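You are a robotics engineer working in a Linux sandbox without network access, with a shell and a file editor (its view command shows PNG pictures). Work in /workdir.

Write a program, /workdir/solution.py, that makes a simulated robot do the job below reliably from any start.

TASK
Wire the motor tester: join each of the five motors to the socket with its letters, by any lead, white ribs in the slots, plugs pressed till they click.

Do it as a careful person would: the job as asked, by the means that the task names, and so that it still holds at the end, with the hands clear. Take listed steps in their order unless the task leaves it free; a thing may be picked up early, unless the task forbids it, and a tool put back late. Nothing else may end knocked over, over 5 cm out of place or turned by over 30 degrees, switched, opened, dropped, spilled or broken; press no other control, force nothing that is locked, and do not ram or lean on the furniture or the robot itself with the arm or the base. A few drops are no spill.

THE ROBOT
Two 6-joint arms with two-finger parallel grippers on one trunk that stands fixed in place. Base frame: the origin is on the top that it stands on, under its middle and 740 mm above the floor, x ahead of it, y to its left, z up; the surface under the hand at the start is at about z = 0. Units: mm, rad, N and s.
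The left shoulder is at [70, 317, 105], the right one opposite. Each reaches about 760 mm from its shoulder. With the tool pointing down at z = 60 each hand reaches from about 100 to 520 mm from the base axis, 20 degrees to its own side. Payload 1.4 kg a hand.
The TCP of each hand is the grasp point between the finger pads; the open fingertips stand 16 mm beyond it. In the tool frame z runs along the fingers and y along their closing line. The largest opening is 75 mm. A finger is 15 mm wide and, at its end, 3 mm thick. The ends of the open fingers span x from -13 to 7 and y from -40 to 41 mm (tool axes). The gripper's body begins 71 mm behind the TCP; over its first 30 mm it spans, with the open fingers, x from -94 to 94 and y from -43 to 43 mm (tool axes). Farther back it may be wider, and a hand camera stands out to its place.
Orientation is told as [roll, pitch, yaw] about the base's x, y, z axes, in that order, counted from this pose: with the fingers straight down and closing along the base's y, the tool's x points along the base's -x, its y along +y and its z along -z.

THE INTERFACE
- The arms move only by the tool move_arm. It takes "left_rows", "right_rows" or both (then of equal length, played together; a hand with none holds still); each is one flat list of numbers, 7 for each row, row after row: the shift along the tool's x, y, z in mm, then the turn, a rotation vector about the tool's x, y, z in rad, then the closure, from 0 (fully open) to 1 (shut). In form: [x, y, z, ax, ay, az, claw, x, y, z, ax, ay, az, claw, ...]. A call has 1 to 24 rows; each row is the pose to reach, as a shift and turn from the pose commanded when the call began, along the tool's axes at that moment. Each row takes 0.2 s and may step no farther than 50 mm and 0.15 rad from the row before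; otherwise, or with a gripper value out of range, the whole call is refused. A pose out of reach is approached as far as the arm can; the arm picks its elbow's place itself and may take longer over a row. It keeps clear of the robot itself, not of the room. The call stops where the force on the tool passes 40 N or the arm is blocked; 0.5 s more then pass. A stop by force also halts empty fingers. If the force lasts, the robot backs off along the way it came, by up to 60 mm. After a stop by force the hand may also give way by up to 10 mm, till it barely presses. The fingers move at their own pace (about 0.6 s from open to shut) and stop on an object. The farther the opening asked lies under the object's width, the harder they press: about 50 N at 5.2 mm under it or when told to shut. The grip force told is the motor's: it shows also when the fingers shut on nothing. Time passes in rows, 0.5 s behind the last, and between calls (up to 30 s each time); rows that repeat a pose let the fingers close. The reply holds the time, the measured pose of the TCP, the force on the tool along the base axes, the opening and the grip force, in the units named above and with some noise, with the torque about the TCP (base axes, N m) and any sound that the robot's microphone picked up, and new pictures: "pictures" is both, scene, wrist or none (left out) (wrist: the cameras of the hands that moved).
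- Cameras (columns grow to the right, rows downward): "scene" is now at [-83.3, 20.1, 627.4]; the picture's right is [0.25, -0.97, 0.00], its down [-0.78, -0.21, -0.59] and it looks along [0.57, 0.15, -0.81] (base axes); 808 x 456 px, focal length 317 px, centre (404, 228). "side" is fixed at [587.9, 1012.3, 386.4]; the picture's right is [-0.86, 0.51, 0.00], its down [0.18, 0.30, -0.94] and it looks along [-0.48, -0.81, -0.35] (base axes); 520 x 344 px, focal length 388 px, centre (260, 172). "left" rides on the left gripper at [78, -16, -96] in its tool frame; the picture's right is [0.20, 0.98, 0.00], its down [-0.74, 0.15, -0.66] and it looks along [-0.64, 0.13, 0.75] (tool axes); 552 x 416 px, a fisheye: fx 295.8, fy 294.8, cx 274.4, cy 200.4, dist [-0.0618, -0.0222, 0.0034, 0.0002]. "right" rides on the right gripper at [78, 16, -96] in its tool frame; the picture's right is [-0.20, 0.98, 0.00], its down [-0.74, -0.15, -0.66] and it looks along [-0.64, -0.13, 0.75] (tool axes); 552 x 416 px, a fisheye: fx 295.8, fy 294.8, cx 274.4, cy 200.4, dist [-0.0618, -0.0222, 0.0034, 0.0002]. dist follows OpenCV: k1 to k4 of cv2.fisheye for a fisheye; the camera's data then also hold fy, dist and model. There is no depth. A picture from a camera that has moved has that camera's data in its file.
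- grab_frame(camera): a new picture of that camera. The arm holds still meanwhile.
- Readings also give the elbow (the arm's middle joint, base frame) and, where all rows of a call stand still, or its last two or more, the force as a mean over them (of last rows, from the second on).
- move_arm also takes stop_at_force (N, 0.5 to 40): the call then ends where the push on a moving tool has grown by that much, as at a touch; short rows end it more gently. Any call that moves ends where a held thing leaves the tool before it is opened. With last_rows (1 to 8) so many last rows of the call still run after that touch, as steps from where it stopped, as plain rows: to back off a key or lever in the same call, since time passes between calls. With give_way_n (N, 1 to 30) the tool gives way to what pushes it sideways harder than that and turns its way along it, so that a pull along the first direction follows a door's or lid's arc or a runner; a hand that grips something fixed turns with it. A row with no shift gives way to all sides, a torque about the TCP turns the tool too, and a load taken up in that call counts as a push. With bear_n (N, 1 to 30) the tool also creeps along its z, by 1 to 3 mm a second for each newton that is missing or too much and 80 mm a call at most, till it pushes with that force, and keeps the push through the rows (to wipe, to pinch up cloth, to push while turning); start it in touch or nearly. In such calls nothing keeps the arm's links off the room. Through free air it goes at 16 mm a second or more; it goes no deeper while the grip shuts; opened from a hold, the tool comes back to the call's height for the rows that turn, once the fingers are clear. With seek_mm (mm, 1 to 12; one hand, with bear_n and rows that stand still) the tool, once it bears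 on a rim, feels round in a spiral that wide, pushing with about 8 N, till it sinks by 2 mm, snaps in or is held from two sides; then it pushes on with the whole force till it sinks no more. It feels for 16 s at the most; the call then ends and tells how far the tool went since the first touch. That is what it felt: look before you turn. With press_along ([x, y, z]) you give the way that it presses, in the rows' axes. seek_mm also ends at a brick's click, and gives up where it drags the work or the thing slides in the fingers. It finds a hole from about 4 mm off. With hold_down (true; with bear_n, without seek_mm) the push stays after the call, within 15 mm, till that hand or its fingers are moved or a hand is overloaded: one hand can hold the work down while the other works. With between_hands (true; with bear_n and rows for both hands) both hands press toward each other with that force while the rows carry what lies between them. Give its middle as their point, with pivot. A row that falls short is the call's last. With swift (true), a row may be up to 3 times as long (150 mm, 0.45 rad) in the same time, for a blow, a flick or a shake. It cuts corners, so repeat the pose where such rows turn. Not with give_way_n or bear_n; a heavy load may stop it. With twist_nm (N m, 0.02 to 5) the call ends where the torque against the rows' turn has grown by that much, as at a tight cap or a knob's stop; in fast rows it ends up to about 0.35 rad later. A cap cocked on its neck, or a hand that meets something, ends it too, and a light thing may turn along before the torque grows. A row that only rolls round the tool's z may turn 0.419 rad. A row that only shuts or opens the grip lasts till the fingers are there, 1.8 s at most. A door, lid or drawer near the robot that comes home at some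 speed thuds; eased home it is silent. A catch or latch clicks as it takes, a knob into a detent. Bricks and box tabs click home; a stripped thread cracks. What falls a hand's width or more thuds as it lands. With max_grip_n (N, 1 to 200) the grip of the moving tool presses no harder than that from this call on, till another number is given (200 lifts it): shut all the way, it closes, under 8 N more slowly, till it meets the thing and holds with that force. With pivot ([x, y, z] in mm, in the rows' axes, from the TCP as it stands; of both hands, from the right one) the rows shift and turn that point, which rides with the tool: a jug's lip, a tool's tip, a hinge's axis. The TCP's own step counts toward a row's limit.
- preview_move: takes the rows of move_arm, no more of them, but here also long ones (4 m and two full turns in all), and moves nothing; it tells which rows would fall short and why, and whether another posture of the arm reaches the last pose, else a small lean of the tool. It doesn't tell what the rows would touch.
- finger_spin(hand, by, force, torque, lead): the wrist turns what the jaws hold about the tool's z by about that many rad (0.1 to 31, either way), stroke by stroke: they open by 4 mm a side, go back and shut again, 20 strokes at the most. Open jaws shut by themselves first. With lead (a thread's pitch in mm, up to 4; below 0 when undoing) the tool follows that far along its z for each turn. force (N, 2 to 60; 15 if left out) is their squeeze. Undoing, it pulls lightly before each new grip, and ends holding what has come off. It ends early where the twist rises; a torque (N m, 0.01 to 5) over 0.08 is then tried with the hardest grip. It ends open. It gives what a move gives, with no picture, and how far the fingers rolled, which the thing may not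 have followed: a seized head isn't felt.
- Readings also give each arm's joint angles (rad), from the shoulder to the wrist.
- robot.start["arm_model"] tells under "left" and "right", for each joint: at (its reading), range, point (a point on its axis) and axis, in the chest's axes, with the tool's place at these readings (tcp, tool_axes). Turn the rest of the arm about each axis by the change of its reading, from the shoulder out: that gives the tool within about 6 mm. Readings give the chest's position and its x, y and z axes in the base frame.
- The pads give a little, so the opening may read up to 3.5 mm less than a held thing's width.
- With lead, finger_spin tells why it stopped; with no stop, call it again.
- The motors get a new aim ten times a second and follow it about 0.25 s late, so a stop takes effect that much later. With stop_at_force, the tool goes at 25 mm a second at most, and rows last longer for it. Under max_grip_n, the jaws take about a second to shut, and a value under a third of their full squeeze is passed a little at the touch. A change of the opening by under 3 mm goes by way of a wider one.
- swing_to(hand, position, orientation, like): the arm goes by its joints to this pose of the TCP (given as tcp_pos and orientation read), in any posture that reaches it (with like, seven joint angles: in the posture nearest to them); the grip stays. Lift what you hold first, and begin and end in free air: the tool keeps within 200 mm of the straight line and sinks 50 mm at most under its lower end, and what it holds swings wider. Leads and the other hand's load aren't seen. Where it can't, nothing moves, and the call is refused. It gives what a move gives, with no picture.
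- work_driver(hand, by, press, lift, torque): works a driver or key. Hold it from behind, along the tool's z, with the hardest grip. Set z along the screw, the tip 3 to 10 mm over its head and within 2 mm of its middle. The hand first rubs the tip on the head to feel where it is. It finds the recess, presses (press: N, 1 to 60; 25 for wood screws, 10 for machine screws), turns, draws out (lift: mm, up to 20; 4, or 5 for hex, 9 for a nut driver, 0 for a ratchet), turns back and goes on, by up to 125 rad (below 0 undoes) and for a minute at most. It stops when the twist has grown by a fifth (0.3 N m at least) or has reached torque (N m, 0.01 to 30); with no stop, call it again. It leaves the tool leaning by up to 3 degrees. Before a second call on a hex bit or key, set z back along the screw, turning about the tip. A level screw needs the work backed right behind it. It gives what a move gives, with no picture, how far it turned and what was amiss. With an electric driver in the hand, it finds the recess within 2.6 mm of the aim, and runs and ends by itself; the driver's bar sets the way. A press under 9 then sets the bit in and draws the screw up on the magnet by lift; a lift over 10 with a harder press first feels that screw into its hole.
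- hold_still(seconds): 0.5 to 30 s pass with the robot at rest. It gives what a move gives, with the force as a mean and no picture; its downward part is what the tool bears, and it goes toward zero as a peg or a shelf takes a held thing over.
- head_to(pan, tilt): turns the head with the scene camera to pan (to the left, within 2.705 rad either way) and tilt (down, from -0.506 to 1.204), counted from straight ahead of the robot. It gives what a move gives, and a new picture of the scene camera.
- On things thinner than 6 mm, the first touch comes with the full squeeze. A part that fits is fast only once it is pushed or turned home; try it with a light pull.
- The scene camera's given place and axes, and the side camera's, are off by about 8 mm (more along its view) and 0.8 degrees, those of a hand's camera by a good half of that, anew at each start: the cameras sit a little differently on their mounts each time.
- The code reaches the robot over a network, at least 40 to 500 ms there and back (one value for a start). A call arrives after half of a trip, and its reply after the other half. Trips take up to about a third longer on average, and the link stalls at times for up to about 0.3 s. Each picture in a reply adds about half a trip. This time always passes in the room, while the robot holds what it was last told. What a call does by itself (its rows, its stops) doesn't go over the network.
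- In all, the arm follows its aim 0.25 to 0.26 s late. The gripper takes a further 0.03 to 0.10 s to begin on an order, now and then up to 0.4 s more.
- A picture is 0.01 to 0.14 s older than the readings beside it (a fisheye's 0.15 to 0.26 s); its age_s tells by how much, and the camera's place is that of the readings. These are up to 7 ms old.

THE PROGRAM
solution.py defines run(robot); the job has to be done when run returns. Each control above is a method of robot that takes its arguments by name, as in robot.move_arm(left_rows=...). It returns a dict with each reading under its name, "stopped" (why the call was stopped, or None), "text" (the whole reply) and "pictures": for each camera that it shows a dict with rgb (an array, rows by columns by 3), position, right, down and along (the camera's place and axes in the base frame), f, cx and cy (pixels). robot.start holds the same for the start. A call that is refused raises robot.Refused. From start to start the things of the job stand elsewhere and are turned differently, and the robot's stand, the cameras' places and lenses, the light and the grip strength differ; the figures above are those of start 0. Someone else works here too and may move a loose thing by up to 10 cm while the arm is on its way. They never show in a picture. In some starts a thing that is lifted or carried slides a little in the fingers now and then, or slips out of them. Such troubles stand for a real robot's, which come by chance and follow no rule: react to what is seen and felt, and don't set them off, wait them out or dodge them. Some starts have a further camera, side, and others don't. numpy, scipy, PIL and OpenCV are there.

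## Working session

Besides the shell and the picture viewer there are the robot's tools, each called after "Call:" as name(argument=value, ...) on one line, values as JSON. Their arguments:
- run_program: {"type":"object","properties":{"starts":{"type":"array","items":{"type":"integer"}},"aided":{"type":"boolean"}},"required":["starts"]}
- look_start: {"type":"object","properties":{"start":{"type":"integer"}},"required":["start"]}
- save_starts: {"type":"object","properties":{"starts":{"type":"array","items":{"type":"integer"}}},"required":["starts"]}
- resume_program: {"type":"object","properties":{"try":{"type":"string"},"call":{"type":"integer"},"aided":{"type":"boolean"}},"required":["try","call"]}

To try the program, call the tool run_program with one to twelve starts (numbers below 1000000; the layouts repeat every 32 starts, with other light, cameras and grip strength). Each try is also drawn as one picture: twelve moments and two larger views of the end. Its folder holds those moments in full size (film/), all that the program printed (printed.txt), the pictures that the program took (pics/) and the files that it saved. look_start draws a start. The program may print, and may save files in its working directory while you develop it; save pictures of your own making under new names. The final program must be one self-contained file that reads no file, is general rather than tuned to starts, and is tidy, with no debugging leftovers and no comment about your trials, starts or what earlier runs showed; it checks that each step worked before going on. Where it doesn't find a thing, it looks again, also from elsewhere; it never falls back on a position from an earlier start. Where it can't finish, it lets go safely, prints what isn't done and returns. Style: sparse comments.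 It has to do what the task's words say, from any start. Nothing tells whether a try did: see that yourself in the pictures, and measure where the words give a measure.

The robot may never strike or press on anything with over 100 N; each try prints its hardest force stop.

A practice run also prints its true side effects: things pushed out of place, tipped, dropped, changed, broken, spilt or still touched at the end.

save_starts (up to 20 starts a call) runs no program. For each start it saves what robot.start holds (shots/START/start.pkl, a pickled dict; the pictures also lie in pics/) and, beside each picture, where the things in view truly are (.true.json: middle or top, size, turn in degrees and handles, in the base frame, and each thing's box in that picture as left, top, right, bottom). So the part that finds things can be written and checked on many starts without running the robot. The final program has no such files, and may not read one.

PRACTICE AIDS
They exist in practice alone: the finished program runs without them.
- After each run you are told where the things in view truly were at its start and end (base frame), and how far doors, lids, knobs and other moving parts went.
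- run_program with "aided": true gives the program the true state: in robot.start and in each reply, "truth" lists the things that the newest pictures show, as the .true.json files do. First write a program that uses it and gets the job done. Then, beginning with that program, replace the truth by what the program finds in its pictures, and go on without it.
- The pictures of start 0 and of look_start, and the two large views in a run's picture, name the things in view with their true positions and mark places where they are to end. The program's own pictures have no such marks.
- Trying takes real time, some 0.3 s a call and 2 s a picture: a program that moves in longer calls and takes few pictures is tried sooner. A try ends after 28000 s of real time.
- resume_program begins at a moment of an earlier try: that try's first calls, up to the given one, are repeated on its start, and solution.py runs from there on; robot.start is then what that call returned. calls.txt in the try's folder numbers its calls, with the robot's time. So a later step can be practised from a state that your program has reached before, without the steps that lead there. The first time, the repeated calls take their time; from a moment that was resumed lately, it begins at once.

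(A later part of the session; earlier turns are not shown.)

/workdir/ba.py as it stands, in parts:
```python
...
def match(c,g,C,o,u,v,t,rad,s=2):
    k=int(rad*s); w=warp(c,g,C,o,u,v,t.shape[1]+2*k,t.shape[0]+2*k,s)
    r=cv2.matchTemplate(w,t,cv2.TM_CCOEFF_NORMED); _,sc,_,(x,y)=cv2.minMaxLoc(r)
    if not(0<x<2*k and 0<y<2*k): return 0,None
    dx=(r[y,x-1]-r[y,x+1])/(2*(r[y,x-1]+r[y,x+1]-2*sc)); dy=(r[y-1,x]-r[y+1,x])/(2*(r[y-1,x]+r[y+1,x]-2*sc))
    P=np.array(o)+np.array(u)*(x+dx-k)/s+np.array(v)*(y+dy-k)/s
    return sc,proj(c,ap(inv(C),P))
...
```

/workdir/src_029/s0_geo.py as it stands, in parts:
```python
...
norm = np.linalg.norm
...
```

```bash
cd /workdir && cat src/s0_geo.py src/s3_plug.py; sed -n 1,50p src/s2_board.py
```

```text
"""Wires the motor tester with the left arm.

Each plug is picked up where it lies, stood upright between the fingers against the end of the socket box,
and pressed into its socket under the hand camera. All poses are in the tester's frame (mm, rad).
"""
import cv2
import numpy as np
from scipy.optimize import linear_sum_assignment
from scipy.spatial.transform import Rotation

UP = np.array([0.0, 0.0, 1.0])
rad = np.radians
norm = np.linalg.norm


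# ---------------------------------------------------------------- geometry
def rot(v):
    return cv2.Rodrigues(np.asarray(v, float))[0]


def rotvec(R):
    return Rotation.from_matrix(R).as_rotvec()


def pose(R=None, p=(0, 0, 0)):
    M = np.eye(4)
    M[:3, 3] = p
    if R is not None:
        M[:3, :3] = R
    return M


def inv(M):
    return pose(M[:3, :3].T, -M[:3, :3].T @ M[:3, 3])


def apply(M, P):
    return np.asarray(P, float) @ M[:3, :3].T + M[:3, 3]


def twist(x):
    return pose(rot(x[3:6]), x[:3])


def untwist(M):
    return np.r_[M[:3, 3], rotvec(M[:3, :3])]


def shifted(M, d):
    return pose(M[:3, :3], M[:3, 3] + d)


def unit(v):
    return np.asarray(v, float) / (norm(v) + 1e-12)


def from_segment(p, a, b):
    return norm(p - a - np.clip((p - a) @ (b - a) / ((b - a) @ (b - a)), 0, 1) * (b - a))


def heading(angle):
    return np.array([np.cos(angle), np.sin(angle), 0.0])


def axes(x, z):
    """Rotation with this z axis and its x axis as near to x as can be."""
    z = unit(z)
    x = unit(x - (x @ z) * z)
    return np.array([x, np.cross(z, x), z]).T


def leaning(towards, lean):
    """Tool pointing down with the camera on this side; a positive lean swings the fingertips that way."""
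    h = unit([towards[0], towards[1], 0.0])
    return axes(UP * np.sin(lean) + h * np.cos(lean), h * np.sin(lean) - UP * np.cos(lean))


def camera_pose(cam):
    return pose(axes(np.array(cam['right'], float), cam['along']), cam['position'])


def project(cam, P):
    P = np.asarray(P, float)
    if 'dist' not in cam:
        return P[..., :2] / np.maximum(P[..., 2:], 1e-3) * cam['f'] + [cam['cx'], cam['cy']]
    r = np.hypot(P[..., 0], P[..., 1]) + 1e-9
    t = np.minimum(np.arctan2(r, P[..., 2]), 1.5)
    d = t * np.polyval([*cam['dist'][::-1], 1], t * t) / r
    return np.stack([cam['f'] * d * P[..., 0] + cam['cx'], cam['fy'] * d * P[..., 1] + cam['cy']], -1)


def ray(cam, U):
    U = np.asarray(U, float)
    x, y = (U[..., 0] - cam['cx']) / cam['f'], (U[..., 1] - cam['cy']) / cam.get('fy', cam['f'])
    d = np.hypot(x, y) + 1e-9
    t = np.arctan(d)
    if 'dist' in cam:
        for _ in range(10):
            t = d / np.polyval([*cam['dist'][::-1], 1], np.minimum(t * t, 2.2))
    return np.stack([np.sin(t) * x / d, np.sin(t) * y / d, np.cos(t)], -1)


def gauss_newton(residual, x, robust=0, scale=1.0, rounds=4):
    """Least squares; the first `robust` residuals get Cauchy weights. Gives x, the residuals and the weighted Jacobian."""
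    x = np.array(x, float)
    for _ in range(rounds):
        r = residual(x)
        w = np.ones(len(r))
        w[:robust] = (1 + (r[:robust] / scale) ** 2) ** -0.5
        J = np.array([(residual(x + 1e-5 * e) - r) / 1e-5 for e in np.eye(len(x))]).T * w[:, None]
        x -= np.linalg.solve(J.T @ J + 1e-9 * np.eye(len(x)), J.T @ (r * w))
    return x, residual(x), J


# ---------------------------------------------------------------- plugs and fingers
PLUG = [block((-6.3, 6.3), (-8.05, 8.05), (-16, 6), 1.25), block((-4.1, 4.1), (-6.9, 6.9), (6, 16), 0.4),
        block((0, 5.7), (-1.6, 1.6), (6, 16))]
RELIEF = block((-3.2, 3.2), (-3.2, 3.2), (-26, -16), 1.75)
RIB = np.array([[6.35, y, z] for y in (-1.83, 1.83) for z in (-14.75, 5.2)])

def finger(width, side, sections=((16, -4.6, 2.76), (-2, -20.8, 5.9))):
    return np.array([[x, side * (width / 2 + y), z] for z, back, thick in sections for x in (6.55, back) for y in (0.1, thick)])

def finger_hulls(cam, X, width, sides=(-1, 1)):
    return [hull(cam, apply(X, finger(width, side, sections))) for side in sides
            for sections in (((16, -4.6, 2.76), (-2, -20.8, 5.9)), ((-2, -20.8, 5.9), (-55, -55, 26)))]

def fit_fingers(cam, rgb, X, width, bench):
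    """Pose of the tool in the camera's frame from the outlines of the fingertips, and the share of them found."""
    image = rgb.astype(np.float32)
    dark = np.clip((0.5 - image[..., 0] / bench[0]) / 0.15 + 0.5, 0, 1).astype(np.float32)
    def edge_points(X, side):
        P, N = outline(cam, X, [finger(width, side)], step=1.5)
        return P[P[:, 2] > -1.9], N[P[:, 2] > -1.9]
    shifts = np.stack(np.meshgrid(np.arange(-28, 29.0), np.arange(-28, 29.0)), -1).reshape(-1, 1, 2)
    tips, seen = np.array([[6.5, side * (width / 2 + 1), 14] for side in (-1, 1)]), []
    for side, tip in zip((-1, 1), tips):
        P, N = edge_points(X, side)
        U = project(cam, apply(X, P))
        score = (sample(dark, U - 1.5 * N + shifts) - sample(dark, U + 2 * N + shifts)).mean(1)
        seen.append(project(cam, apply(X, tip)) + shifts[score.argmax(), 0])
    place = lambda x: pose(rot(x[3:]), np.zeros(3)) @ X @ pose(p=x[:3])
    prior = lambda x: x * [0.05, 0.05, 0.05, 60, 60, 60]
    x = gauss_newton(lambda x: np.r_[(project(cam, apply(place(x), tips)) - seen).ravel(), prior(x) * 3], np.zeros(6), 0, 1)[0]
    for reach in (4, 2, 2):
        P, N = (np.concatenate(v) for v in zip(*[edge_points(place(x), side) for side in (-1, 1)]))
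        U = project(cam, apply(place(x), P))
        at, strength = find_edges(image, dark, U, N, reach)
        k = strength > 0.5
        E = (U + at[:, None] * N)[k]
        x, r, _ = gauss_newton(lambda x: np.r_[((project(cam, apply(place(x), P[k])) - E) * N[k]).sum(1), prior(x)], x, k.sum(), 0.5)
    return place(x), (np.abs(r[:-6]) < 0.6).sum() / len(P)


class View:
    """A picture with the pose of its camera and the outlines of what hides part of it."""

    def __init__(self, cam, C, bench, hidden=()):
        self.cam, self.C, self.X, self.bench, self.hidden = cam, C, inv(C), bench, hidden
        self.image, self.likes = cam['rgb'].astype(np.float32), {}

    def like(self, colour):
        if colour not in self.likes:
            self.likes[colour] = likeness(self.image, colour, self.bench).astype(np.float32)
        return self.likes[colour]

    def pixels(self, P):
        return project(self.cam, apply(self.X, P))

    def shows(self, p):
        """Whether the point is well within the picture and not behind a finger."""
        u = self.pixels(p)
        return norm(u - [self.cam['cx'], self.cam['cy']]) < 260 and 20 < u[1] < 290 and all(outside(h, u) > 10 for h in self.hidden)

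    def patches(self, colour):
        """Where patches of this colour and of about a plug's size are, if they lie on something; the likeliest first."""
        mask = cv2.morphologyEx(np.uint8(self.like(colour) > 0.5), cv2.MORPH_OPEN, np.ones((3, 3), np.uint8))
        mask = cv2.morphologyEx(mask, cv2.MORPH_CLOSE, np.ones((9, 9), np.uint8))
        _, _, stats, centres = cv2.connectedComponentsWithStats(mask)
        found = []
        for area, centre in zip(stats[1:, cv2.CC_STAT_AREA], centres[1:]):
            eye, d = self.C[:3, 3], self.C[:3, :3] @ ray(self.cam, centre)
            if area < 25 or d[2] > -0.3:
                continue
            line = eye + np.arange(60.0, 700, 2)[:, None] * d
            p = line[np.argmax(line[:, 2] < support(line) + 8)]
            size = area * (norm(p - eye) / self.cam['f']) ** 2
            if 80 < size < 1500:
                found.append((abs(np.log(size / 480)), p))
        return [p for _, p in sorted(found, key=lambda f: f[0])]

    def plug_edges(self, colour, P, reach):
        """Points on the outlines of the plug, its rib and its lead's root; their normals, their pixels, and whether they grow."""
        X, like, found = self.X @ P, self.like(colour), []
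        facing = -X[:3, :3].T @ unit(X[:3, 3])
        marks = [([RIB], min(reach, 3))] * int(facing[0] > 0.3) + [([RELIEF], reach)] * int(facing[2] < -0.25)
        body = hull(self.cam, apply(X, PLUG[0]))
        for parts, span in [(PLUG, reach)] + marks:
            points, N = outline(self.cam, X, parts, self.hidden, 2.0 if parts[0] is not RELIEF else 1.0)
            if len(points):
                U, whole = project(self.cam, apply(X, points)), parts is PLUG
                at, strength = find_edges(self.image, like if whole else 1 - like, U, N, span)
                keep = (strength > 0.35) & (whole | (outside(body, U + N) < 0))
                found.append(np.c_[points, N, U + at[:, None] * N, np.full(len(at), whole)][keep])
        return np.concatenate(found + [np.zeros((0, 8))])

    def plug_match(self, colour, P):
        """0..1: how well the picture shows a plug of this colour with the pose P."""
        X, S = self.X @ P, 3
        U = project(self.cam, apply(X, np.concatenate(PLUG + [RELIEF])))
        low, high = np.maximum(U.min(0) - 6, 0).astype(int), np.minimum(U.max(0) + 7, self.image.shape[1::-1]).astype(int)
        if (high - low).min() < 8:
            return 0.0

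        def mask(outlines):
            m = np.zeros(((high - low) * S)[::-1], np.uint8)
            for U in outlines:
                cv2.fillConvexPoly(m, np.int32(((U - low + 0.5) * S - 0.5) * 16), 255, shift=4)
            return cv2.resize(m, tuple(high - low), interpolation=cv2.INTER_AREA) / 255.0
        body, rib, relief = (mask(hull(self.cam, apply(X, V))[1] for V in parts) for parts in (PLUG, [RIB], [RELIEF]))
        rib *= -X[:3, 0] @ apply(X, RIB[0]) > 0
        if X[:3, 2] @ apply(X, [0, 0, -16]) > 0:
            body *= 1 - relief
        relief *= 1 - body
        shown = 1 - mask(h[1] for h in self.hidden)
        box = slice(low[1], high[1]), slice(low[0], high[0])
        like, want = self.like(colour)[box] * shown, body * (1 - rib) * shown
        near = cv2.dilate(np.uint8(body > 0.5), np.ones((9, 9), np.uint8))
        light = self.image[box].max(-1) / self.bench[0]
        cable = (light < 0.4) & (like < 0.5)
        weight = (near + 2 * cv2.dilate(rib, np.ones((3, 3)))) * np.minimum(np.clip(light / 0.08 - 1, 0.2, 1), 1 - 0.5 * cable)
        overlap = (np.minimum(like, want) * weight).sum() / ((np.maximum(like, want) * weight).sum() + 20)
        return overlap * (0.85 + 0.15 * (((light < 0.42) * relief * shown).sum() + 2) / ((relief * shown).sum() + 4))

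    def rib_evidence(self, colour, P):
        """Above 0 if the white rib shows where the pose P has it, below 0 if it should and doesn't."""
        X = self.X @ P
        facing = -X[:3, 0] @ unit(apply(X, [6.3, 0, -5]))
        U = project(self.cam, apply(X, [[[6.3, y, z] for z in np.linspace(-13, 3, 9)] for y in (0, -4.6, 4.6)]))
        shown = np.all([outside(h, U[0]) > 1 for h in self.hidden] + [np.ones(9, bool)], 0)
        if facing < 0.15 or shown.sum() < 4:
            return 0.0
        I = sample(self.image, U)[:, shown]
        pale = I.min(-1) / (I.max(-1) + 4)
        brighter = I[0].min(-1) > I[1:].min((0, 2)) + 4
        return min(1, (facing - 0.15) / 0.25) * (np.mean(np.clip((pale[0] - pale[1:].min(0)) / 0.25, 0, 1) * brighter) - 0.5)


def fit_plug(views, colour, place, x, prior, reaches=(6, 3, 2, 2)):
    """Fit x so that a plug with the pose place(x) lies on its edges in the views. Gives x and how well it matches.

    The first view counts as exact; the others may be off by a pixel or two.
    """
    n = len(x)
    x = np.r_[x, np.zeros(2 * len(views) - 1)]

    def poses(x):
        P = place(x[:n])
        return [P] + [shifted(P, v.C[:3, :2] @ d) for v, d in zip(views[1:], x[n + 1:].reshape(-1, 2))]
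    for reach in reaches:
        edges = [v.plug_edges(colour, P, reach) for v, P in zip(views, poses(x))]
        count = sum(len(e) for e in edges)
        if count < 10:
            return x[:n], 0.0

        def residual(x):
            gaps = [((v.pixels(apply(P, e[:, :3])) - e[:, 5:7]) * e[:, 3:5]).sum(1) + x[n] * e[:, 7]
                    for v, P, e in zip(views, poses(x), edges)]
            return np.concatenate(gaps + [prior(x[:n]), x[n:n + 1] * 3, x[n + 1:] * 1.5])
        x = gauss_newton(residual, x, count, 0.25 * reach, 2)[0]
    return x[:n], np.mean([v.plug_match(colour, P) + 0.15 * v.rib_evidence(colour, P) for v, P in zip(views, poses(x))])


SKIN = np.concatenate([V[:8] + t * (V[8:] - V[:8]) for V in PLUG[:2] for t in (0, 0.33, 0.67, 1)])


def height_over_support(P):
    points = apply(P, SKIN)
    return (points[:, 2] - support(points, 2)).min()


def slid(view, P, height):
    """The pose P moved along the line of sight to this height."""
    d = P[:3, 3] - view.C[:3, 3]
    return shifted(P, d * (height - P[2, 3]) / d[2])


def refit_plug(views, colour, P, stiffness=(0.02, 0.02, 0.02, 2, 2, 2), contact=0.6, reaches=(6, 3, 2, 2), afloat=0.0):
    """The best pose near P. Pictures tell distance poorly, so the plug is drawn toward what it would lie on."""
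    floor = support(apply(P, SKIN), 2) + afloat

    def prior(x):
        gap = (apply(P @ twist(x), SKIN)[:, 2] - floor).min()
        return np.r_[x * stiffness, contact * 8 * np.tanh(gap / 8) if gap > 0 else contact * gap]
    x, match = fit_plug(views, colour, lambda x: P @ twist(x), np.zeros(6), prior, reaches)
    P = P @ twist(x)
    return P, match - 0.4 * max(0, P[2, 2] - 0.25)


def rolled(P, angle):
    return P @ pose(rot([0, 0, angle]))


def guess_plug(view, colour, p):
    """A few poses, with different axes, that suit the patch at p."""
    guesses = [pose(rot([0, 0, yaw]) @ rot([0, dip, 0]) @ axes(UP, [1, 0, 0]) @ rot([0, 0, roll]), p)
               for yaw in rad(np.arange(0, 360, 20)) for dip in rad([0, 30, 60]) for roll in rad([0, 90])]
    guesses = [slid(view, P, P[2, 3] - np.clip(height_over_support(P), -14, 9)) for P in guesses]
    guesses.sort(key=lambda P: -view.plug_match(colour, P))
    guesses = guesses[:6] + [P @ pose(rot([np.pi, 0, 0])) for P in guesses[:2]]
    fits = sorted((refit_plug([view], colour, P, reaches=(6, 3, 2)) for P in guesses), key=lambda f: -f[1])
    return distinct_axes(fits)


def distinct_axes(fits):
    kept = []
    for P, match in fits:
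        if match > fits[0][1] - 0.12 and all(P[:3, 2] @ Q[:3, 2] < np.cos(rad(18)) for Q in kept):
            kept.append(P)
    return kept[:3]


def identify_plug(views, colour, guesses):
    """Poses near these, with any roll, and how well each matches the views; the best first."""
    fits = [refit_plug(views, colour, P, reaches=(7, 4, 2)) for P in guesses] if len(views) > 1 else [(P, 0) for P in guesses]
    fits = sorted(fits, key=lambda f: -f[1])[:2]
    fits = [refit_plug(views, colour, rolled(P, roll), reaches=(4, 2, 2))
            for k, (P, _) in enumerate(fits) for roll in rad(np.arange(0, 360, 90 if k else 45))]
    return sorted(fits, key=lambda f: -f[1])


def plain_to_see(views, colour, fits):
    """Whether the best of these fits has its rib in sight and no rival."""
    P, match = fits[0]
    rival = max([m for Q, m in fits if norm(rotvec(P[:3, :3].T @ Q[:3, :3])) > rad(40)], default=0)
    return match > max(0.7, rival + 0.04) and max(v.rib_evidence(colour, P) for v in views) > 0.2


class Hold:
    """How a plug sits between the fingers: its middle, its swing about the closing line, and its roll in quarter turns."""
    HINGES = np.array([[2.5, 0.0, -15.3], [4.2, 0.0, -15.3]] * 2)
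    SLIDE = np.array([2.0, 0.0, -2.5])

    def __init__(self, middle, swing, roll):
        self.middle, self.swing, self.roll = np.array(middle, float), swing, roll
        self.pose = pose(rot([0, swing, 0]) @ rot([0, 0, roll * np.pi / 2]), middle)
        self.nose = apply(self.pose, [0, 0, 16])
        self.tip = self.middle + rot([0, swing, 0]) @ [(5.7, 6.9, 4.1, 6.9)[roll], 0, 16]
        self.width = 12.6 if roll % 2 else 16.1

    @classmethod
    def by_tail(cls, swing, roll, depth=4.0):
        """The hold from which the plug turns upright into the middle of the pads."""
        side = np.clip(swing / rad(30), -1, 1)
        return cls([2 * max(side, 0) - 1, 0, depth] - rot([0, swing, 0]) @ (cls.HINGES[roll] * [side, 0, 1]), swing, roll)

    def nearby(self, slides=(0, -4, 4), swings=(0,)):
        """Holds into which this one may have slipped."""
        return [Hold(self.swung(self.swing + s).middle + [d, 0, 0], self.swing + s, self.roll) for d in slides for s in swings]

    def at_range(self, eye, distance):
        """The hold that looks like this one from the eye, with the nose at this distance."""
        return Hold(self.middle - self.nose + eye + distance * unit(self.nose - eye), self.swing, self.roll)

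    def swung(self, swing):
        """The hold after a push on the nose: the plug turns about its tail, and slides a little."""
        turn = swing - self.swing
        hinge = self.middle + rot([0, self.swing, 0]) @ self.HINGES[self.roll]
        return Hold(hinge + rot([0, turn, 0]) @ (self.middle - hinge) + min(turn, 0) * self.SLIDE, swing, self.roll)


def fit_hold(view, colour, guesses):
    """The best hold near any of these, from a view in the tool's frame, and how well it matches.

    A plug that lies across the line of sight hardly shows its swing, so there the guess counts for more.
    """
    fits = []
    for g in guesses:
        stiffness = [0.05, 1.5, 2.0, 80 if g.swing > rad(35) else 8, 10, 10]

        def place(x):
            R = rot([0, g.swing + x[3], 0]) @ rot([x[4], 0, 0]) @ rot([0, 0, g.roll * np.pi / 2 + x[5]])
            return pose(R, (g.middle - 12 * g.pose[:3, 2]) * [1, 0, 1] + x[:3] + 12 * R[:, 2])
        x, match = fit_plug([view], colour, place, np.zeros(6), lambda x: x * stiffness)
        swing = g.swing + x[3]
        fits.append((Hold(apply(place(x), [0, 0, 16]) - rot([0, swing, 0]) @ [0, 0, 16], swing, g.roll), match))
    return max(fits, key=lambda f: f[1] - 0.25 * abs(f[0].swing - guesses[0].swing))


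# ---------------------------------------------------------------- the tester
GLYPHS = {
    'X': (0.92, [[(0, 0), (.23, 0), (.92, 1), (.69, 1)], [(0, 1), (.23, 1), (.92, 0), (.69, 0)]]),
    'Y': (0.92, [[(0, 1), (.23, 1), (.46, .58), (.69, 1), (.92, 1), (.56, .42), (.56, 0), (.36, 0), (.36, .42)]]),
    'E': (0.80, [[(0, 0), (.8, 0), (.8, .165), (.2, .165), (.2, .425), (.74, .425), (.74, .585), (.2, .585),
                  (.2, .835), (.78, .835), (.78, 1), (0, 1)]]),
    'Z': (0.82, [[(0, 0), (.82, 0), (.82, .165), (.24, .165), (.78, .85), (.78, 1), (.04, 1), (.04, .835),
                  (.54, .835), (0, .15)]]),
    'L': (0.76, [[(0, 0), (.76, 0), (.76, .165), (.2, .165), (.2, 1), (0, 1)]]),
    'R': (0.92, [[(0, 0), (.2, 0), (.2, .38), (.45, .38), (.68, 0), (.92, 0), (.65, .42), (.8, .52), (.86, .7),
                  (.8, .88), (.68, .97), (.5, 1), (0, 1), (0, .84), (.52, .84), (.62, .79), (.65, .69), (.62, .59),
                  (.52, .54), (.2, .54), (.2, .84), (0, .84)]])}
NAMES = ('X', 'Y', 'ZL', 'ZR', 'E')
SOCKETS = {('motor', k): np.array([55.0, 70.0 * (2 - k), 62.9]) for k in range(5)}
SOCKETS.update({('box', k): np.array([-55.0, 50.0 * (2 - k), 41.8]) for k in range(5)})
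FLAT = np.array([[0, -1.0, 0], [-1.0, 0, 0]])
UPRIGHT = np.array([[0, -1.0, 0], [0, 0, -1.0]])
LABELS = {'motor': (18.2, 70, 6.2, FLAT, (30, 22), 17.5, 180, 1.5), 'box': (-84.85, 50, 30.2, FLAT, (30.4, 20.2), 16.1, 60, 2.5),
          'face': (42.7, 70, 30.1, UPRIGHT, (30, 23), 19.0, 230, 0)}
PX = 2
SOLIDS = np.array([[(-115, -180, -9), (122, 180, 6)], [(-101, -132.5, 0), (-34, 132.5, 30)]]
                  + [[(42, y - 22, 0), (85, y + 22, 52)] for y in range(-140, 141, 70)]
                  + [[(85, y - 6, 24), (106, y + 6, 36)] for y in range(-140, 141, 70)]
                  + [[p - (6.8, 9.3, 11), p + (6.8, 9.3, 0)] for p in SOCKETS.values()], float)


def support(P, margin=0.0):
    """Height of the bench, plate, box or motor under each point."""
    over = ((P[:, None, :2] > SOLIDS[:7, 0, :2] + margin) & (P[:, None, :2] < SOLIDS[:7, 1, :2] - margin)).all(-1)
    return (over * SOLIDS[:7, 1, 2]).max(1)


def stencil(width, height, shapes):
    """Grey picture, PX pixels to the mm, of (polygon in mm, grey) shapes."""
    W, H = round(width * PX), round(height * PX)
    im = np.zeros((H * 8, W * 8), np.uint8)
    for polygon, grey in shapes:
        cv2.fillPoly(im, [np.int32(np.round(np.array(polygon) * [8 * PX, -8 * PX] + [W * 4 - 0.5, H * 4 - 0.5]))], grey)
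    return cv2.GaussianBlur(cv2.resize(im, (W, H), interpolation=cv2.INTER_AREA).astype(np.float32), (0, 0), 0.8)

def oblong(w, h, y=0.0): return [(-w / 2, y - h / 2), (w / 2, y - h / 2), (w / 2, y + h / 2), (-w / 2, y + h / 2)]

def label(text, w, h, size, ground, margin):
    shapes = [(oblong(99, 99), ground), (oblong(w, h), 230)]
    x = -(sum(GLYPHS[c][0] + 0.13 for c in text) - 0.13) / 2
    for c in text:
        shapes += [((np.array(p) + [x, -0.5]) * size, 40) for p in GLYPHS[c][1]]
        x += GLYPHS[c][0] + 0.13
    return stencil(w + 2 * margin, h + 2 * margin, shapes)
```

```bash
cd /workdir; cat lg3.py; ls runs | tail -5; ls runs/030* | head -20; ls runs/030*/* | head -30
```

```text
import sys,re,subprocess
for s in sys.argv[2:]:
    print('###',s)
    for l in subprocess.run(['python3','lg2.py',sys.argv[1],s],capture_output=True,text=True).stdout.split('\n'):
        if not l: continue
        Ps=re.findall(r' \| P\[[^|]*?(<[^>]*>)?#\d+',l); n=len(Ps)
        l=re.sub(r' \| P\[[^|#]*#\d+','',l); l=re.sub(r' first \S+ \[[^\]]*\]( T\[[^\]]*\])?','',l); l=re.sub(r'piv\[[^\]]*\]','piv',l)
        l=re.sub(r' throw \[(\S+ \S+) 145\] \[[^\]]*\]',r' thr[\1]',l); l=re.sub(r' m\([^)]*\)',' m',l); l=l.replace(' m m m',' mmm').replace(' m m',' mm'); l=re.sub(r' felt (\S+) lag.*?mid \[[^\]]*\]',r' f\1',l); l=re.sub(r' creep lag \[[^\]]*\] err \[[^\]]*\]','',l); l=re.sub(r' light (\S+) \[[^\]]*\]',r' l\1',l); l=re.sub(r'( H\S+( m0\.\d+)?(\(T[^)]*\))?)+ m\b',' m',l)
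        l=re.sub(r'== (\w)\w+ \S+ \S+ \S+ (\[[^\]]*\]) t (\d+)\S* call (\d+)',r'\1\2 t\3 c\4 '+f'P{n}'+(Ps[-1] if Ps and ' down' not in l else ''),l)
        l=l.replace('the plug ','').replace('has moved to where it cannot be taken this way','MOVED').replace('; the commanded pose is now the measured one','').replace(' |','')
        print(l[:420])
030_start2
030_start22
030_start3
030_start5
030_start6
runs/030_start0:
calls.txt
film
film.png
log.txt
pics
printed.txt
snap000.jpg
snap001.jpg
snap002.jpg
snap003.jpg
snap004.jpg
snap005.jpg
snap006.jpg
snap007.jpg
snap008.jpg
snap009.jpg
snap010.jpg
snap011.jpg
snap012.jpg
runs/030_start0/calls.txt
runs/030_start0/film.png
runs/030_start0/log.txt
runs/030_start0/printed.txt
runs/030_start0/snap000.jpg
runs/030_start0/snap001.jpg
runs/030_start0/snap002.jpg
runs/030_start0/snap003.jpg
runs/030_start0/snap004.jpg
runs/030_start0/snap005.jpg
runs/030_start0/snap006.jpg
runs/030_start0/snap007.jpg
runs/030_start0/snap008.jpg
runs/030_start0/snap009.jpg
runs/030_start0/snap010.jpg
runs/030_start0/snap011.jpg
runs/030_start0/snap012.jpg
runs/030_start0/snap013.jpg
runs/030_start0/snap014.jpg
runs/030_start0/snap015.jpg
runs/030_start0/snap016.jpg
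runs/030_start0/snap017.jpg
runs/030_start0/snap018.jpg
runs/030_start0/snap019.jpg
runs/030_start0/snap020.jpg
runs/030_start0/snap021.jpg
runs/030_start0/snap022.jpg
runs/030_start0/snap023.jpg
runs/030_start0/snap024.jpg
runs/030_start0/snap025.jpg
```

```bash
cd /workdir && cat dev.py; cat full.py; cat x_land.py
```

```text
import glob,json,pickle,sys,time
for f in sorted(glob.glob('/workdir/src/s[0-9]*.py'))+['/workdir/src/dbg.py']: exec(compile(open(f).read(),f,'exec'))
def load(p):
    p=p.replace('.png','')
    c=json.load(open(p+'.json')); c['rgb']=cv2.cvtColor(cv2.imread(p+'.png'),cv2.COLOR_BGR2RGB); return c
def mosaic(ims,n,out='/workdir/v/a.png'):
    h=max(i.shape[0] for i in ims); w=max(i.shape[1] for i in ims); M=np.zeros(((len(ims)+n-1)//n*h,n*w,3),np.uint8)
    for k,i in enumerate(ims):
        if i.ndim==2: i=cv2.cvtColor(i,cv2.COLOR_GRAY2BGR)
        M[k//n*h:k//n*h+i.shape[0],k%n*w:k%n*w+i.shape[1]]=i
    cv2.imwrite(out,M)
def draw(v,P,r=45,s=4,text='',parts=None):
    m=v.pixels(P[:3,3]).round().astype(int); im=cv2.copyMakeBorder(v.cam['rgb'][...,::-1],r,r,r,r,0); m=np.clip(m,0,np.array(v.cam['rgb'].shape[1::-1])-1)
    t=cv2.resize(im[m[1]:m[1]+2*r,m[0]:m[0]+2*r],None,fx=s,fy=s,interpolation=cv2.INTER_CUBIC); X=v.X@P
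    for V in parts or PLUG+[RELIEF]+[RIB]*int(-X[:3,0]@X[:3,3]>0):
        h=hull(v.cam,apply(X,V)); cv2.polylines(t,[np.int32(((h[1]-m+r+.5)*s-.5)*16)],True,(0,255,255),1,cv2.LINE_AA,4)
    cv2.putText(t,text,(3,14),0,.5,(255,255,255),1); return t
def dbg(*a): print(*a)
class Fake:
    class Refused(Exception): pass
    def __init__(s,k): s.start=pickle.load(open(f'/workdir/shots/{k}/start.pkl','rb'))
    def swing_to(s,**a): return s.start
def fake(k):
    B=pickle.load(open('/workdir/boards.pkl','rb'))[k]; B=B[-1] if isinstance(B,tuple) else B
    arm=Arm(Fake(k),B); return arm,Planner(arm,{}),B
def true_plugs(k,B):
    out={}
    for f in glob.glob(f'/workdir/shots/{k}/pics/*.true.json'):
        for t in json.load(open(f))['things']:
            if t['name'].endswith('lead plug'):
                y=rad(t['yaw']); out[(t['name'].split()[0],tuple(t['centre']))]=inv(B)@pose(axes(UP,[np.sin(y),-np.cos(y),0]),np.array(t['centre'])+[0,0,.3])
    return out
def mkview(d,C=None):
    cam=dict(d['cam'],rgb=cv2.imdecode(d['png'],1)); return View(cam,d['C'] if C is None else C,d['bench'],d['hidden'])
def perr(P,T):
    c,yaw,tilt=min(T,key=lambda t:norm(t[0]-P[:3,3])); w=-P[:3,1]; y=rad(yaw)
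    return P[:3,3]-c, deg(np.arccos(-P[2,2]))-tilt, deg(np.arcsin(np.clip(w@[-np.sin(y),np.cos(y),0],-1,1))), w@[np.cos(y),np.sin(y),0]
def records(run,start):
    out=[]; f=open(f'/workdir/runs/{run}_start{start}/views.pkl','rb')
    while True:
        try: out.append(pickle.load(f))
        except EOFError: break
    pics=sorted(glob.glob(f'/workdir/runs/{run}_start{start}/pics/*_left.json')); pos=np.array([json.load(open(p))['position'] for p in pics])
    B=pickle.load(open('/workdir/boards.pkl','rb'))[start%32]; B=B[-1] if isinstance(B,tuple) else B
    O=np.r_[np.round((B[:2,3]-[297,270])/50)*50+[297,270],0]
    for d in out:
        k=np.argmin(norm(pos-d['cam']['position'],axis=1)); d['pic']=pics[k][:-5]+'.png'
        tj=pics[k][:-5]+'.true.json'
        d['O']=O
    return out
def rview(d,C=None):
    cam=dict(d['cam'],rgb=cv2.cvtColor(cv2.imread(d['pic']),cv2.COLOR_BGR2RGB)); return View(cam,d['C'] if C is None else C,d['bench'],d['hidden'])
from dev import *
# full.py RUN start:snap ... -> v/a.png (whole wrist pictures)
ims=[]
for a in sys.argv[2:]:
    s,n=a.split(':'); d=records(sys.argv[1],int(s))[int(n)]; im=cv2.imread(d['pic']); im=(255*(im/255.)**.75).astype(np.uint8); cv2.putText(im,a,(4,16),0,.6,(0,0,255),2); ims.append(im)
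mosaic(ims,3 if len(ims)>4 else 2)
def run(robot):
    job = Wiring(robot); arm=job.arm
    try:
        key=int(abs(robot.start['left_tcp_pos'][0]*10+robot.start['right_tcp_pos'][1]*10))
        jobs=job.assign(); colour,motor,box,side=jobs[key%2]; socket=END_SOCKETS[side]; job.throws[colour]=key//2%4
        print(colour)
        for k in range(6):
            dbg('==',(colour,motor,box,side),job.sockets_of(colour),'t',arm.reply['clock'],'call',ncall())
            try:
                if job.sockets_of(colour): job.move(socket,socket)
                else: job.plug_in(colour,socket)
                v=(job.throws[colour]-1)%4
                found=job.examine(colour,job.sightings[colour][0]) if job.sightings[colour] else []
                for P,views in found:
                    c=job.plan.choose(P,box)
                    dbg('  land',v,side,P[:3,3],'nose',P[:3,2],'rib',P[:3,0],len(views),c and (round(c[0],2),round(deg(c[1].swing)),c[1].roll,c[2]))
                if not found: dbg('  land',v,side,'none',truth(job,colour))
            except (Failed,Blocked) as e:
                dbg('  !!',e); job.recover(colour)
    except TimeUp: pass
    except Exception: import traceback; dbg(traceback.format_exc()); print('CRASH')
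    finish(job)
```

```bash
cd /workdir && sed -n 50,147p src/s2_board.py | grep -n "def track_board" -A42; cat > t45.py <<'E'
import re,glob,numpy as np,sys
rows=[]
for f in sorted(glob.glob(f'runs/{sys.argv[1]}_start*/log.txt')):
    s=int(re.search(r'start(\d+)',f).group(1))
    for l in open(f):
        m=re.match(r'\s+fix (\S+) \[(.*)\] call (\d+)',l)
        if m: v=np.array(m.group(2).split(),float); rows.append((s,int(m.group(3)),float(m.group(1)),np.linalg.norm(v[:3]),np.linalg.norm(v[3:])))
        elif l.strip().startswith('fix None'): rows.append((s,0,0,0,0))
R=np.array(rows); print(len(R),(R[:,2]==0).sum())
for lo,hi in ((1,3),(4,5),(6,8),(9,12),(13,99)):
    k=(R[:,2]>=lo)&(R[:,2]<=hi)
    if k.any(): print(lo,hi,k.sum(),np.percentile(R[k,3],[50,90,98,100]).round(1),np.percentile(R[k,4],[50,90,98,100]).round(1))
print(R[(R[:,3]>4)|(R[:,4]>1.5)].round(1).tolist())
E
python3 t45.py 030
```

```text
58:def track_board(cam, X, marks, reach, doubt):
59-    """The tester's pose in the camera's frame, starting from X, which may be off by `doubt` (mm, rad).
60-
61-    Gives the pose, its information matrix and the number of marks that agree; None if it isn't seen.
62-    """
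63-    grey = cv2.cvtColor(cam['rgb'], cv2.COLOR_RGB2GRAY).astype(np.float32)
64-    x, spread = np.zeros(6), np.repeat(doubt, 3)
65-    for r in ([reach] if reach > 5 else []) + [4, 2]:
66-        Y = twist(x) @ X
67-        found = [(m, match_mark(cam, grey, Y, m, r)) for m in (marks[:10] if r > 9 else marks)]
68-        found = [(m[0], u, m[4] * min(1, (s - m[3]) / 0.15 + 0.3)) for m, (s, u) in found if s > m[3]]
69-        if len(found) < 2:
70-            return None
71-        P, U, W = (np.array(v) for v in zip(*found))
72-        if r > 5:
73-            D = U - project(cam, apply(Y, P))
74-            near = norm(D[:, None] - D, axis=-1) < 4 + 0.35 * r
75-            P, U, W = (v[near[np.argmax(near @ W)]] for v in (P, U, W))
76-
77-        def residual(x):
78-            return np.r_[((project(cam, apply(twist(x) @ X, P)) - U) * W[:, None]).ravel() / 0.2, x / spread]
79-        for scale in (30, 6, 2):
80-            x, res, J = gauss_newton(residual, x, 2 * len(P), scale, 2)
81-    agree = (norm(res[:-6].reshape(-1, 2), axis=1) * 0.2 / W < 1.0).sum()
82-    return (twist(x) @ X, J[:-6].T @ J[:-6], agree) if agree >= (4 if reach > 9 else 2) else None
83-
84-
85-
86-def read_names(views):
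87-    """The letters at each socket, from (picture, the tester's pose in it) pairs; None unless they are plain to see."""
88-    names = {}
89-    greys = [(cam, cv2.cvtColor(cam['rgb'], cv2.COLOR_RGB2GRAY).astype(np.float32), X) for cam, X in views]
90-    for row in ('motor', 'box'):
91-        marks = [label_mark(row, k, name) for k in range(5) for name in NAMES]
92-        scores = np.array([[match_mark(*view, m, 3)[0] for m in marks] for view in greys]).reshape(-1, 5, 5)
93-        order = linear_sum_assignment((scores ** 3).sum(0), maximize=True)[1]
94-        if not len(scores) or np.sort(scores.max(0)[range(5), order])[1] < 0.78:
95-            return None
96-        names.update({(row, k): NAMES[j] for k, j in enumerate(order)})
97-    return names
98-
1160 105
1 3 69 [0.5 1.1 1.8 1.9] [0.1 0.3 0.4 0.5]
4 5 87 [0.5 1.2 1.4 1.4] [0.2 0.3 0.4 0.4]
6 8 147 [0.6 1.4 1.9 3. ] [0.2 0.3 0.4 0.7]
9 12 471 [0.6 1.  1.6 3.9] [0.1 0.3 0.3 0.9]
13 99 281 [0.7 1.4 2.1 5.1] [0.2 0.3 0.4 2.7]
[[2.0, 115.0, 22.0, 5.1, 2.7]]
```

```bash
cd /workdir && python3 lg3.py 030 10 0 | sed 's/; the comm[^!]*//g; s/ pivg-\?[0-9]*//g; s/(T[-0-9,]*)//g; s/ n\.[0-9]*//g' | cut -c1-300
```

```text
### 10
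b[] t31 c9 P2 G0.0 s65r0 down[-0 1 2]s65<7 247 6 y29 t90> H14,19s65 F4 wall[-1 -1 -1]0 t13> H-3,29s2 F4 thr[-125 225] H-4,29s2 f-.0 m l3.5 OK[0 0 -11] rise1/0.79
b[m0] t93 c33 P1<-43 228 8 y162 t88> G1.78 s100r1 !! MOVED
b[m0] t109 c38 P1 G2.75 s100r1 down[-1 -1 1]s100<-43 228 8 y162 t88> H15,8s100r1 F7 wall[-3 -2 2]-89 t24> H-7,27s6r1 F6 f1.3 m l4.1 OK[-1 1 -11] rise1/0.80
b[m0 b1] t163 c60 P0 rise2/0.87 POP H-0,20s0 f-1.1 m m l3.2 OK[2 2 -11] rise3/0.81
o[] t200 c75 P2 G0.42 s95r0 down[0 1 1]s95<-84 -234 6 y176 t90> H16,10s95 F7 wall[-1 3 2]180 t12> H-4,29s-1 F7 thr[-125 -225] H-4,29s-1 f-.8 m l3.6 OK[1 2 -12] rise5/0.80
o[m4] t259 c97 P3 G1.57 s95r2 down[-0 0 1]s95<-50 -205 8 y-83 t90> H15,8s95r3 F3 + wall[-3 2 1]-91 t29> H-3,26s14r3 F4 f5.3 m m l2.8 NO[-2 1 -12] H-6,31s12r3 f.4 m m l3.3 NO[-3 0 -10] H-7,30s13r3 f-1.8 m m l2.8 OK[-1 -1 -9] rise2/0.77
o[m4 b4] t376 c141 P0 rise2/0.84 POP H2,20s0 f1.0 m l3.9 OK[-0 0 -11] rise2/0.83
r[] t410 c156 P2 G0.2 s75r0 down[-0 -1 0]s75<-148 184 6 y11 t90> H13,16s75 F6 wall[-2 -2 2]0 t10> H-4,28s-3 F7 thr[-125 225] H-4,29s-5 f-1.2 m l3.9 OK[1 -0 -11] rise1/0.78
r[m0] t471 c179 P1<-34 232 9 y-109 t90> G5.64 s100r1 !! lies badly
r[m0] t476 c180 P0 rise2/0.88 POP H-2,20s2 thr[-105 255] H-0,19s5 f-.9 m m l3.4 OK[-1 1 -11] rise1/0.86
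r[m0] t520 c198 P1 G1.59 s100r1 down[0 1 1]s100<-40 258 9 y-117 t90> H15,8s100r1 F5 wall[-1 3 2]-90 t31> H-4,26s12r1 F5 f.3 m l3.2 OK[-2 1 -10] rise3/0.80
r[m0 b0] t574 c220 P0 rise1/0.85 POP H-0,20s-1 f.6 m l1.2 NO[0 -4 -1] H1,21s0 f-.4 m m l.4 NO[-0 -5 -0] H1,21s1 f.1 m m m m l.5 NO[-2 -1 -0] H1,21s1 f.3 m m l1.1 NO[-3 -2 -1] H1,21s2 f-.2 m m l.8 NO[-2 -2 -1] !! does not click lay [3.9 271.9 35.7] [-.4 .8 .4]
r[b0] t676 c258 P3 G2.47 s85r1 down[-2 2 2]s95<-17 259 10 y115 t90> H15,13s95r1 F7 wall[-4 -2 2]-89 t19> H-5,30s6r1 F4 f1.0 m m l4.1 OK[-1 2 -12] rise-1/0.77
g[] t739 c283 P2 G0.35 s90r0 down[0 1 0]s90<109 222 6 y-8 t90> H18,12s90 F5 wall[0 -2 -2]0 t4> H-2,29s-3 F6 thr[-125 225] H-2,29s-5 f-1.9 m l3.5 OK[1 1 -11] rise1/0.81
g[m0] t803 c306 P1<-41 234 8 y159 t89> G4.9 s100r1 !! lies badly
g[m0] t808 c307 P0 rise0/0.86 !! the fingers stand 1.9 mm apart
g[] t825 c313 P1 G1.48 s-5r0 down[0 -0 -1]s-5<55 140 71 y-90 t1> POP H-1,18s-5 F5 thr[-105 255] H-1,19s-3 f-1.6 m l3.2 OK[1 1 -11] rise-1/0.79
g[m0] t865 c330 P0 rise2/0.77 rise3/0.75 rise-1/0.77 rise0/0.79 rise0/0.74 rise0/0.75 rise-0/0.72 rise-1/0.76 rise-1/0.78 rise-1/0.73 rise-0/0.85 rise-2/0.82 rise-0/0.87 rise-1/0.85 rise0/0.88 rise-1/0.85 rise1/0.85 rise2/0.83 rise2/0.91 rise-0/0.80 rise0/0.87 rise-2/0.80 rise1/0.84 rise2/0.76
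g[m0] t987 c386 P2<-43 261 8 y148 t85> G1.82 s95r1 END seated 7 t 1001.1
### 0
r[] t30 c9 P2 G0.57 s100r0 down[-1 -2 2]s100<-68 234 6 y14 t90> H16,10s100 F7 wall[-0 -2 2]0 t8> H-4,30s-5 F6 thr[-125 225] H-3,30s-4 f-1.7 m m l3.6 OK[2 1 -11] rise0/0.73
r[m0] t92 c33 P1 G1.77 s100r1 down[0 1 2]s100<-40 233 11 y-123 t81> H18,11s100r1 F9 wall[1 -2 0]-90 t15> H-6,30s2r1 F5 f-1.0 m m l3.2 OK[-1 2 -10] rise4/0.79
r[m0 b1] t150 c56 P0 rise2/0.85 POP H-3,20s-1 f-1.6 m m l3.4 OK[1 1 -10] rise1/0.77
o[] t185 c70 P2 G0.28 s85r0 down[1 1 1]s85<83 -252 6 y172 t90> H16,13s85 F7 wall[-1 3 2]-180 t11> H-2,29s3 F5 thr[-125 -225] H-2,29s4 f-.6 m m l3.5 OK[1 1 -10] rise5/0.79
o[m4] t246 c93 P3<-43 -226 8 y-39 t90> G5.49 s-95r0 unusable !! lies badly
o[m4] t265 c97 P0 rise4/0.86 POP H0,19s5 thr[-105 -255] H1,18s8 f-.5 m m l3.6 OK[1 1 -11] rise3/0.79
o[m4] t309 c113 P3<-44 -241 8 y-58 t90> G5.29 s-85r0 unusable !! lies badly
o[m4] t327 c117 P0 rise1/0.85 POP H0,18s2 thr[-140 -210] H1,18s2 f.1 m l4.0 OK[1 1 -10] rise3/0.78
o[m4] t371 c134 P3<-5 -230 8 y27 t89> G6.36 s-75r1 unusable !! lies badly
o[m4] t391 c139 P0 rise4/0.84 POP H2,22s5 thr[-80 -230] H2,22s7 f-.9 m l3.5 OK[0 1 -11] rise-1/0.77
o[m4] t434 c156 P3<-37 -233 8 y22 t89> G5.59 s-90r0 unusable !! lies badly
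o[m4] t452 c160 P0 rise1/0.82 POP H1,21s2 thr[-125 -225] H1,22s3 f.3 m m l3.6 OK[1 2 -11] rise2/0.80
o[m4] t498 c178 P3 G0.85 s95r3 down[0 -0 1]s95<-64 -230 9 y21 t85> H17,8s95r3 F8 wall[0 2 0]-91 t27> H-3,26s12r3 F5 f3.9 m m l2.7 OK[-0 -1 -10] rise3/0.77
o[m4 b4] t574 c206 P0 rise3/0.83 POP H-1,19s3 f-2.6 m m l3.3 OK[0 1 -11] rise1/0.81
b[] t609 c220 P2 G0.14 s75r0 down[-1 1 1]s75<25 233 6 y0 t90> H14,15s75 F6 wall[-0 -2 1]0 t11> H-4,28s-3 F6 thr[-125 225] H-4,28s-3 f.2 m l4.0 OK[2 0 -10] rise1/0.76
b[m0] t670 c243 P3 G2.54 s100r1 down[0 -1 1]s100<-44 234 9 y-108 t90> H18,7s100r1 F7 wall[-1 -2 1]-90 t21> H-4,26s6r1 F4 f4.8 m m l3.1 OK[-1 2 -10] rise6/0.82
b[m0 b0] t745 c270 P0 rise1/0.85 POP H-1,20s0 f-2.0 m m m m l1.0 NO[-2 -2 -1] H0,18s0 f.0 m m l.8 NO[-3 -1 -1] H0,18s0 f.0 m m l.6 NO[-3 -0 -1] H0,18s0 f-.0 m m m l.8 NO[-3 -1 -1] H0,18s0 f.1 m m l.8 NO[-2 -1 -1] !! does not click lay [-153.9 259.6 33.8] [.9 -.1 -.4]
b[b0] t847 c309 P3 G0.95 s65r1 down[0 -0 -1]s60<-153 268 10 y108 t76> !! the fingers closed to .0 mm
b[b0] t886 c320 P0 rise0/0.85 POP H0,20s-2 thr[-105 255] H0,20s0 f-1.5 m l2.5 OK[1 1 -10] rise0/0.77
b[m0] t927 c337 P1<-121 272 11 y170 t81> G5.4 s-65r1 unusable !! lies badly
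b[m0] t932 c338 P0 rise1/0.83 POP H-0,18s-1 thr[-150 210] H0,18s0 f-.4 m l4.0 OK[1 0 -11] rise0/0.73
b[m0] t971 c354 P2<-150 233 10 y180 t77> G5.4 s-65r1 unusable !! lies badly
b[m0] t980 c356 P0 rise0/0.85 POP H-2,18s1 thr[-80 230] H-2,17s0 f-1.7 m l2.7 OK[1 -0 -10] rise1/0.77
b[m0] t1016 c370 P0 END seated 5 t 1021.4
```

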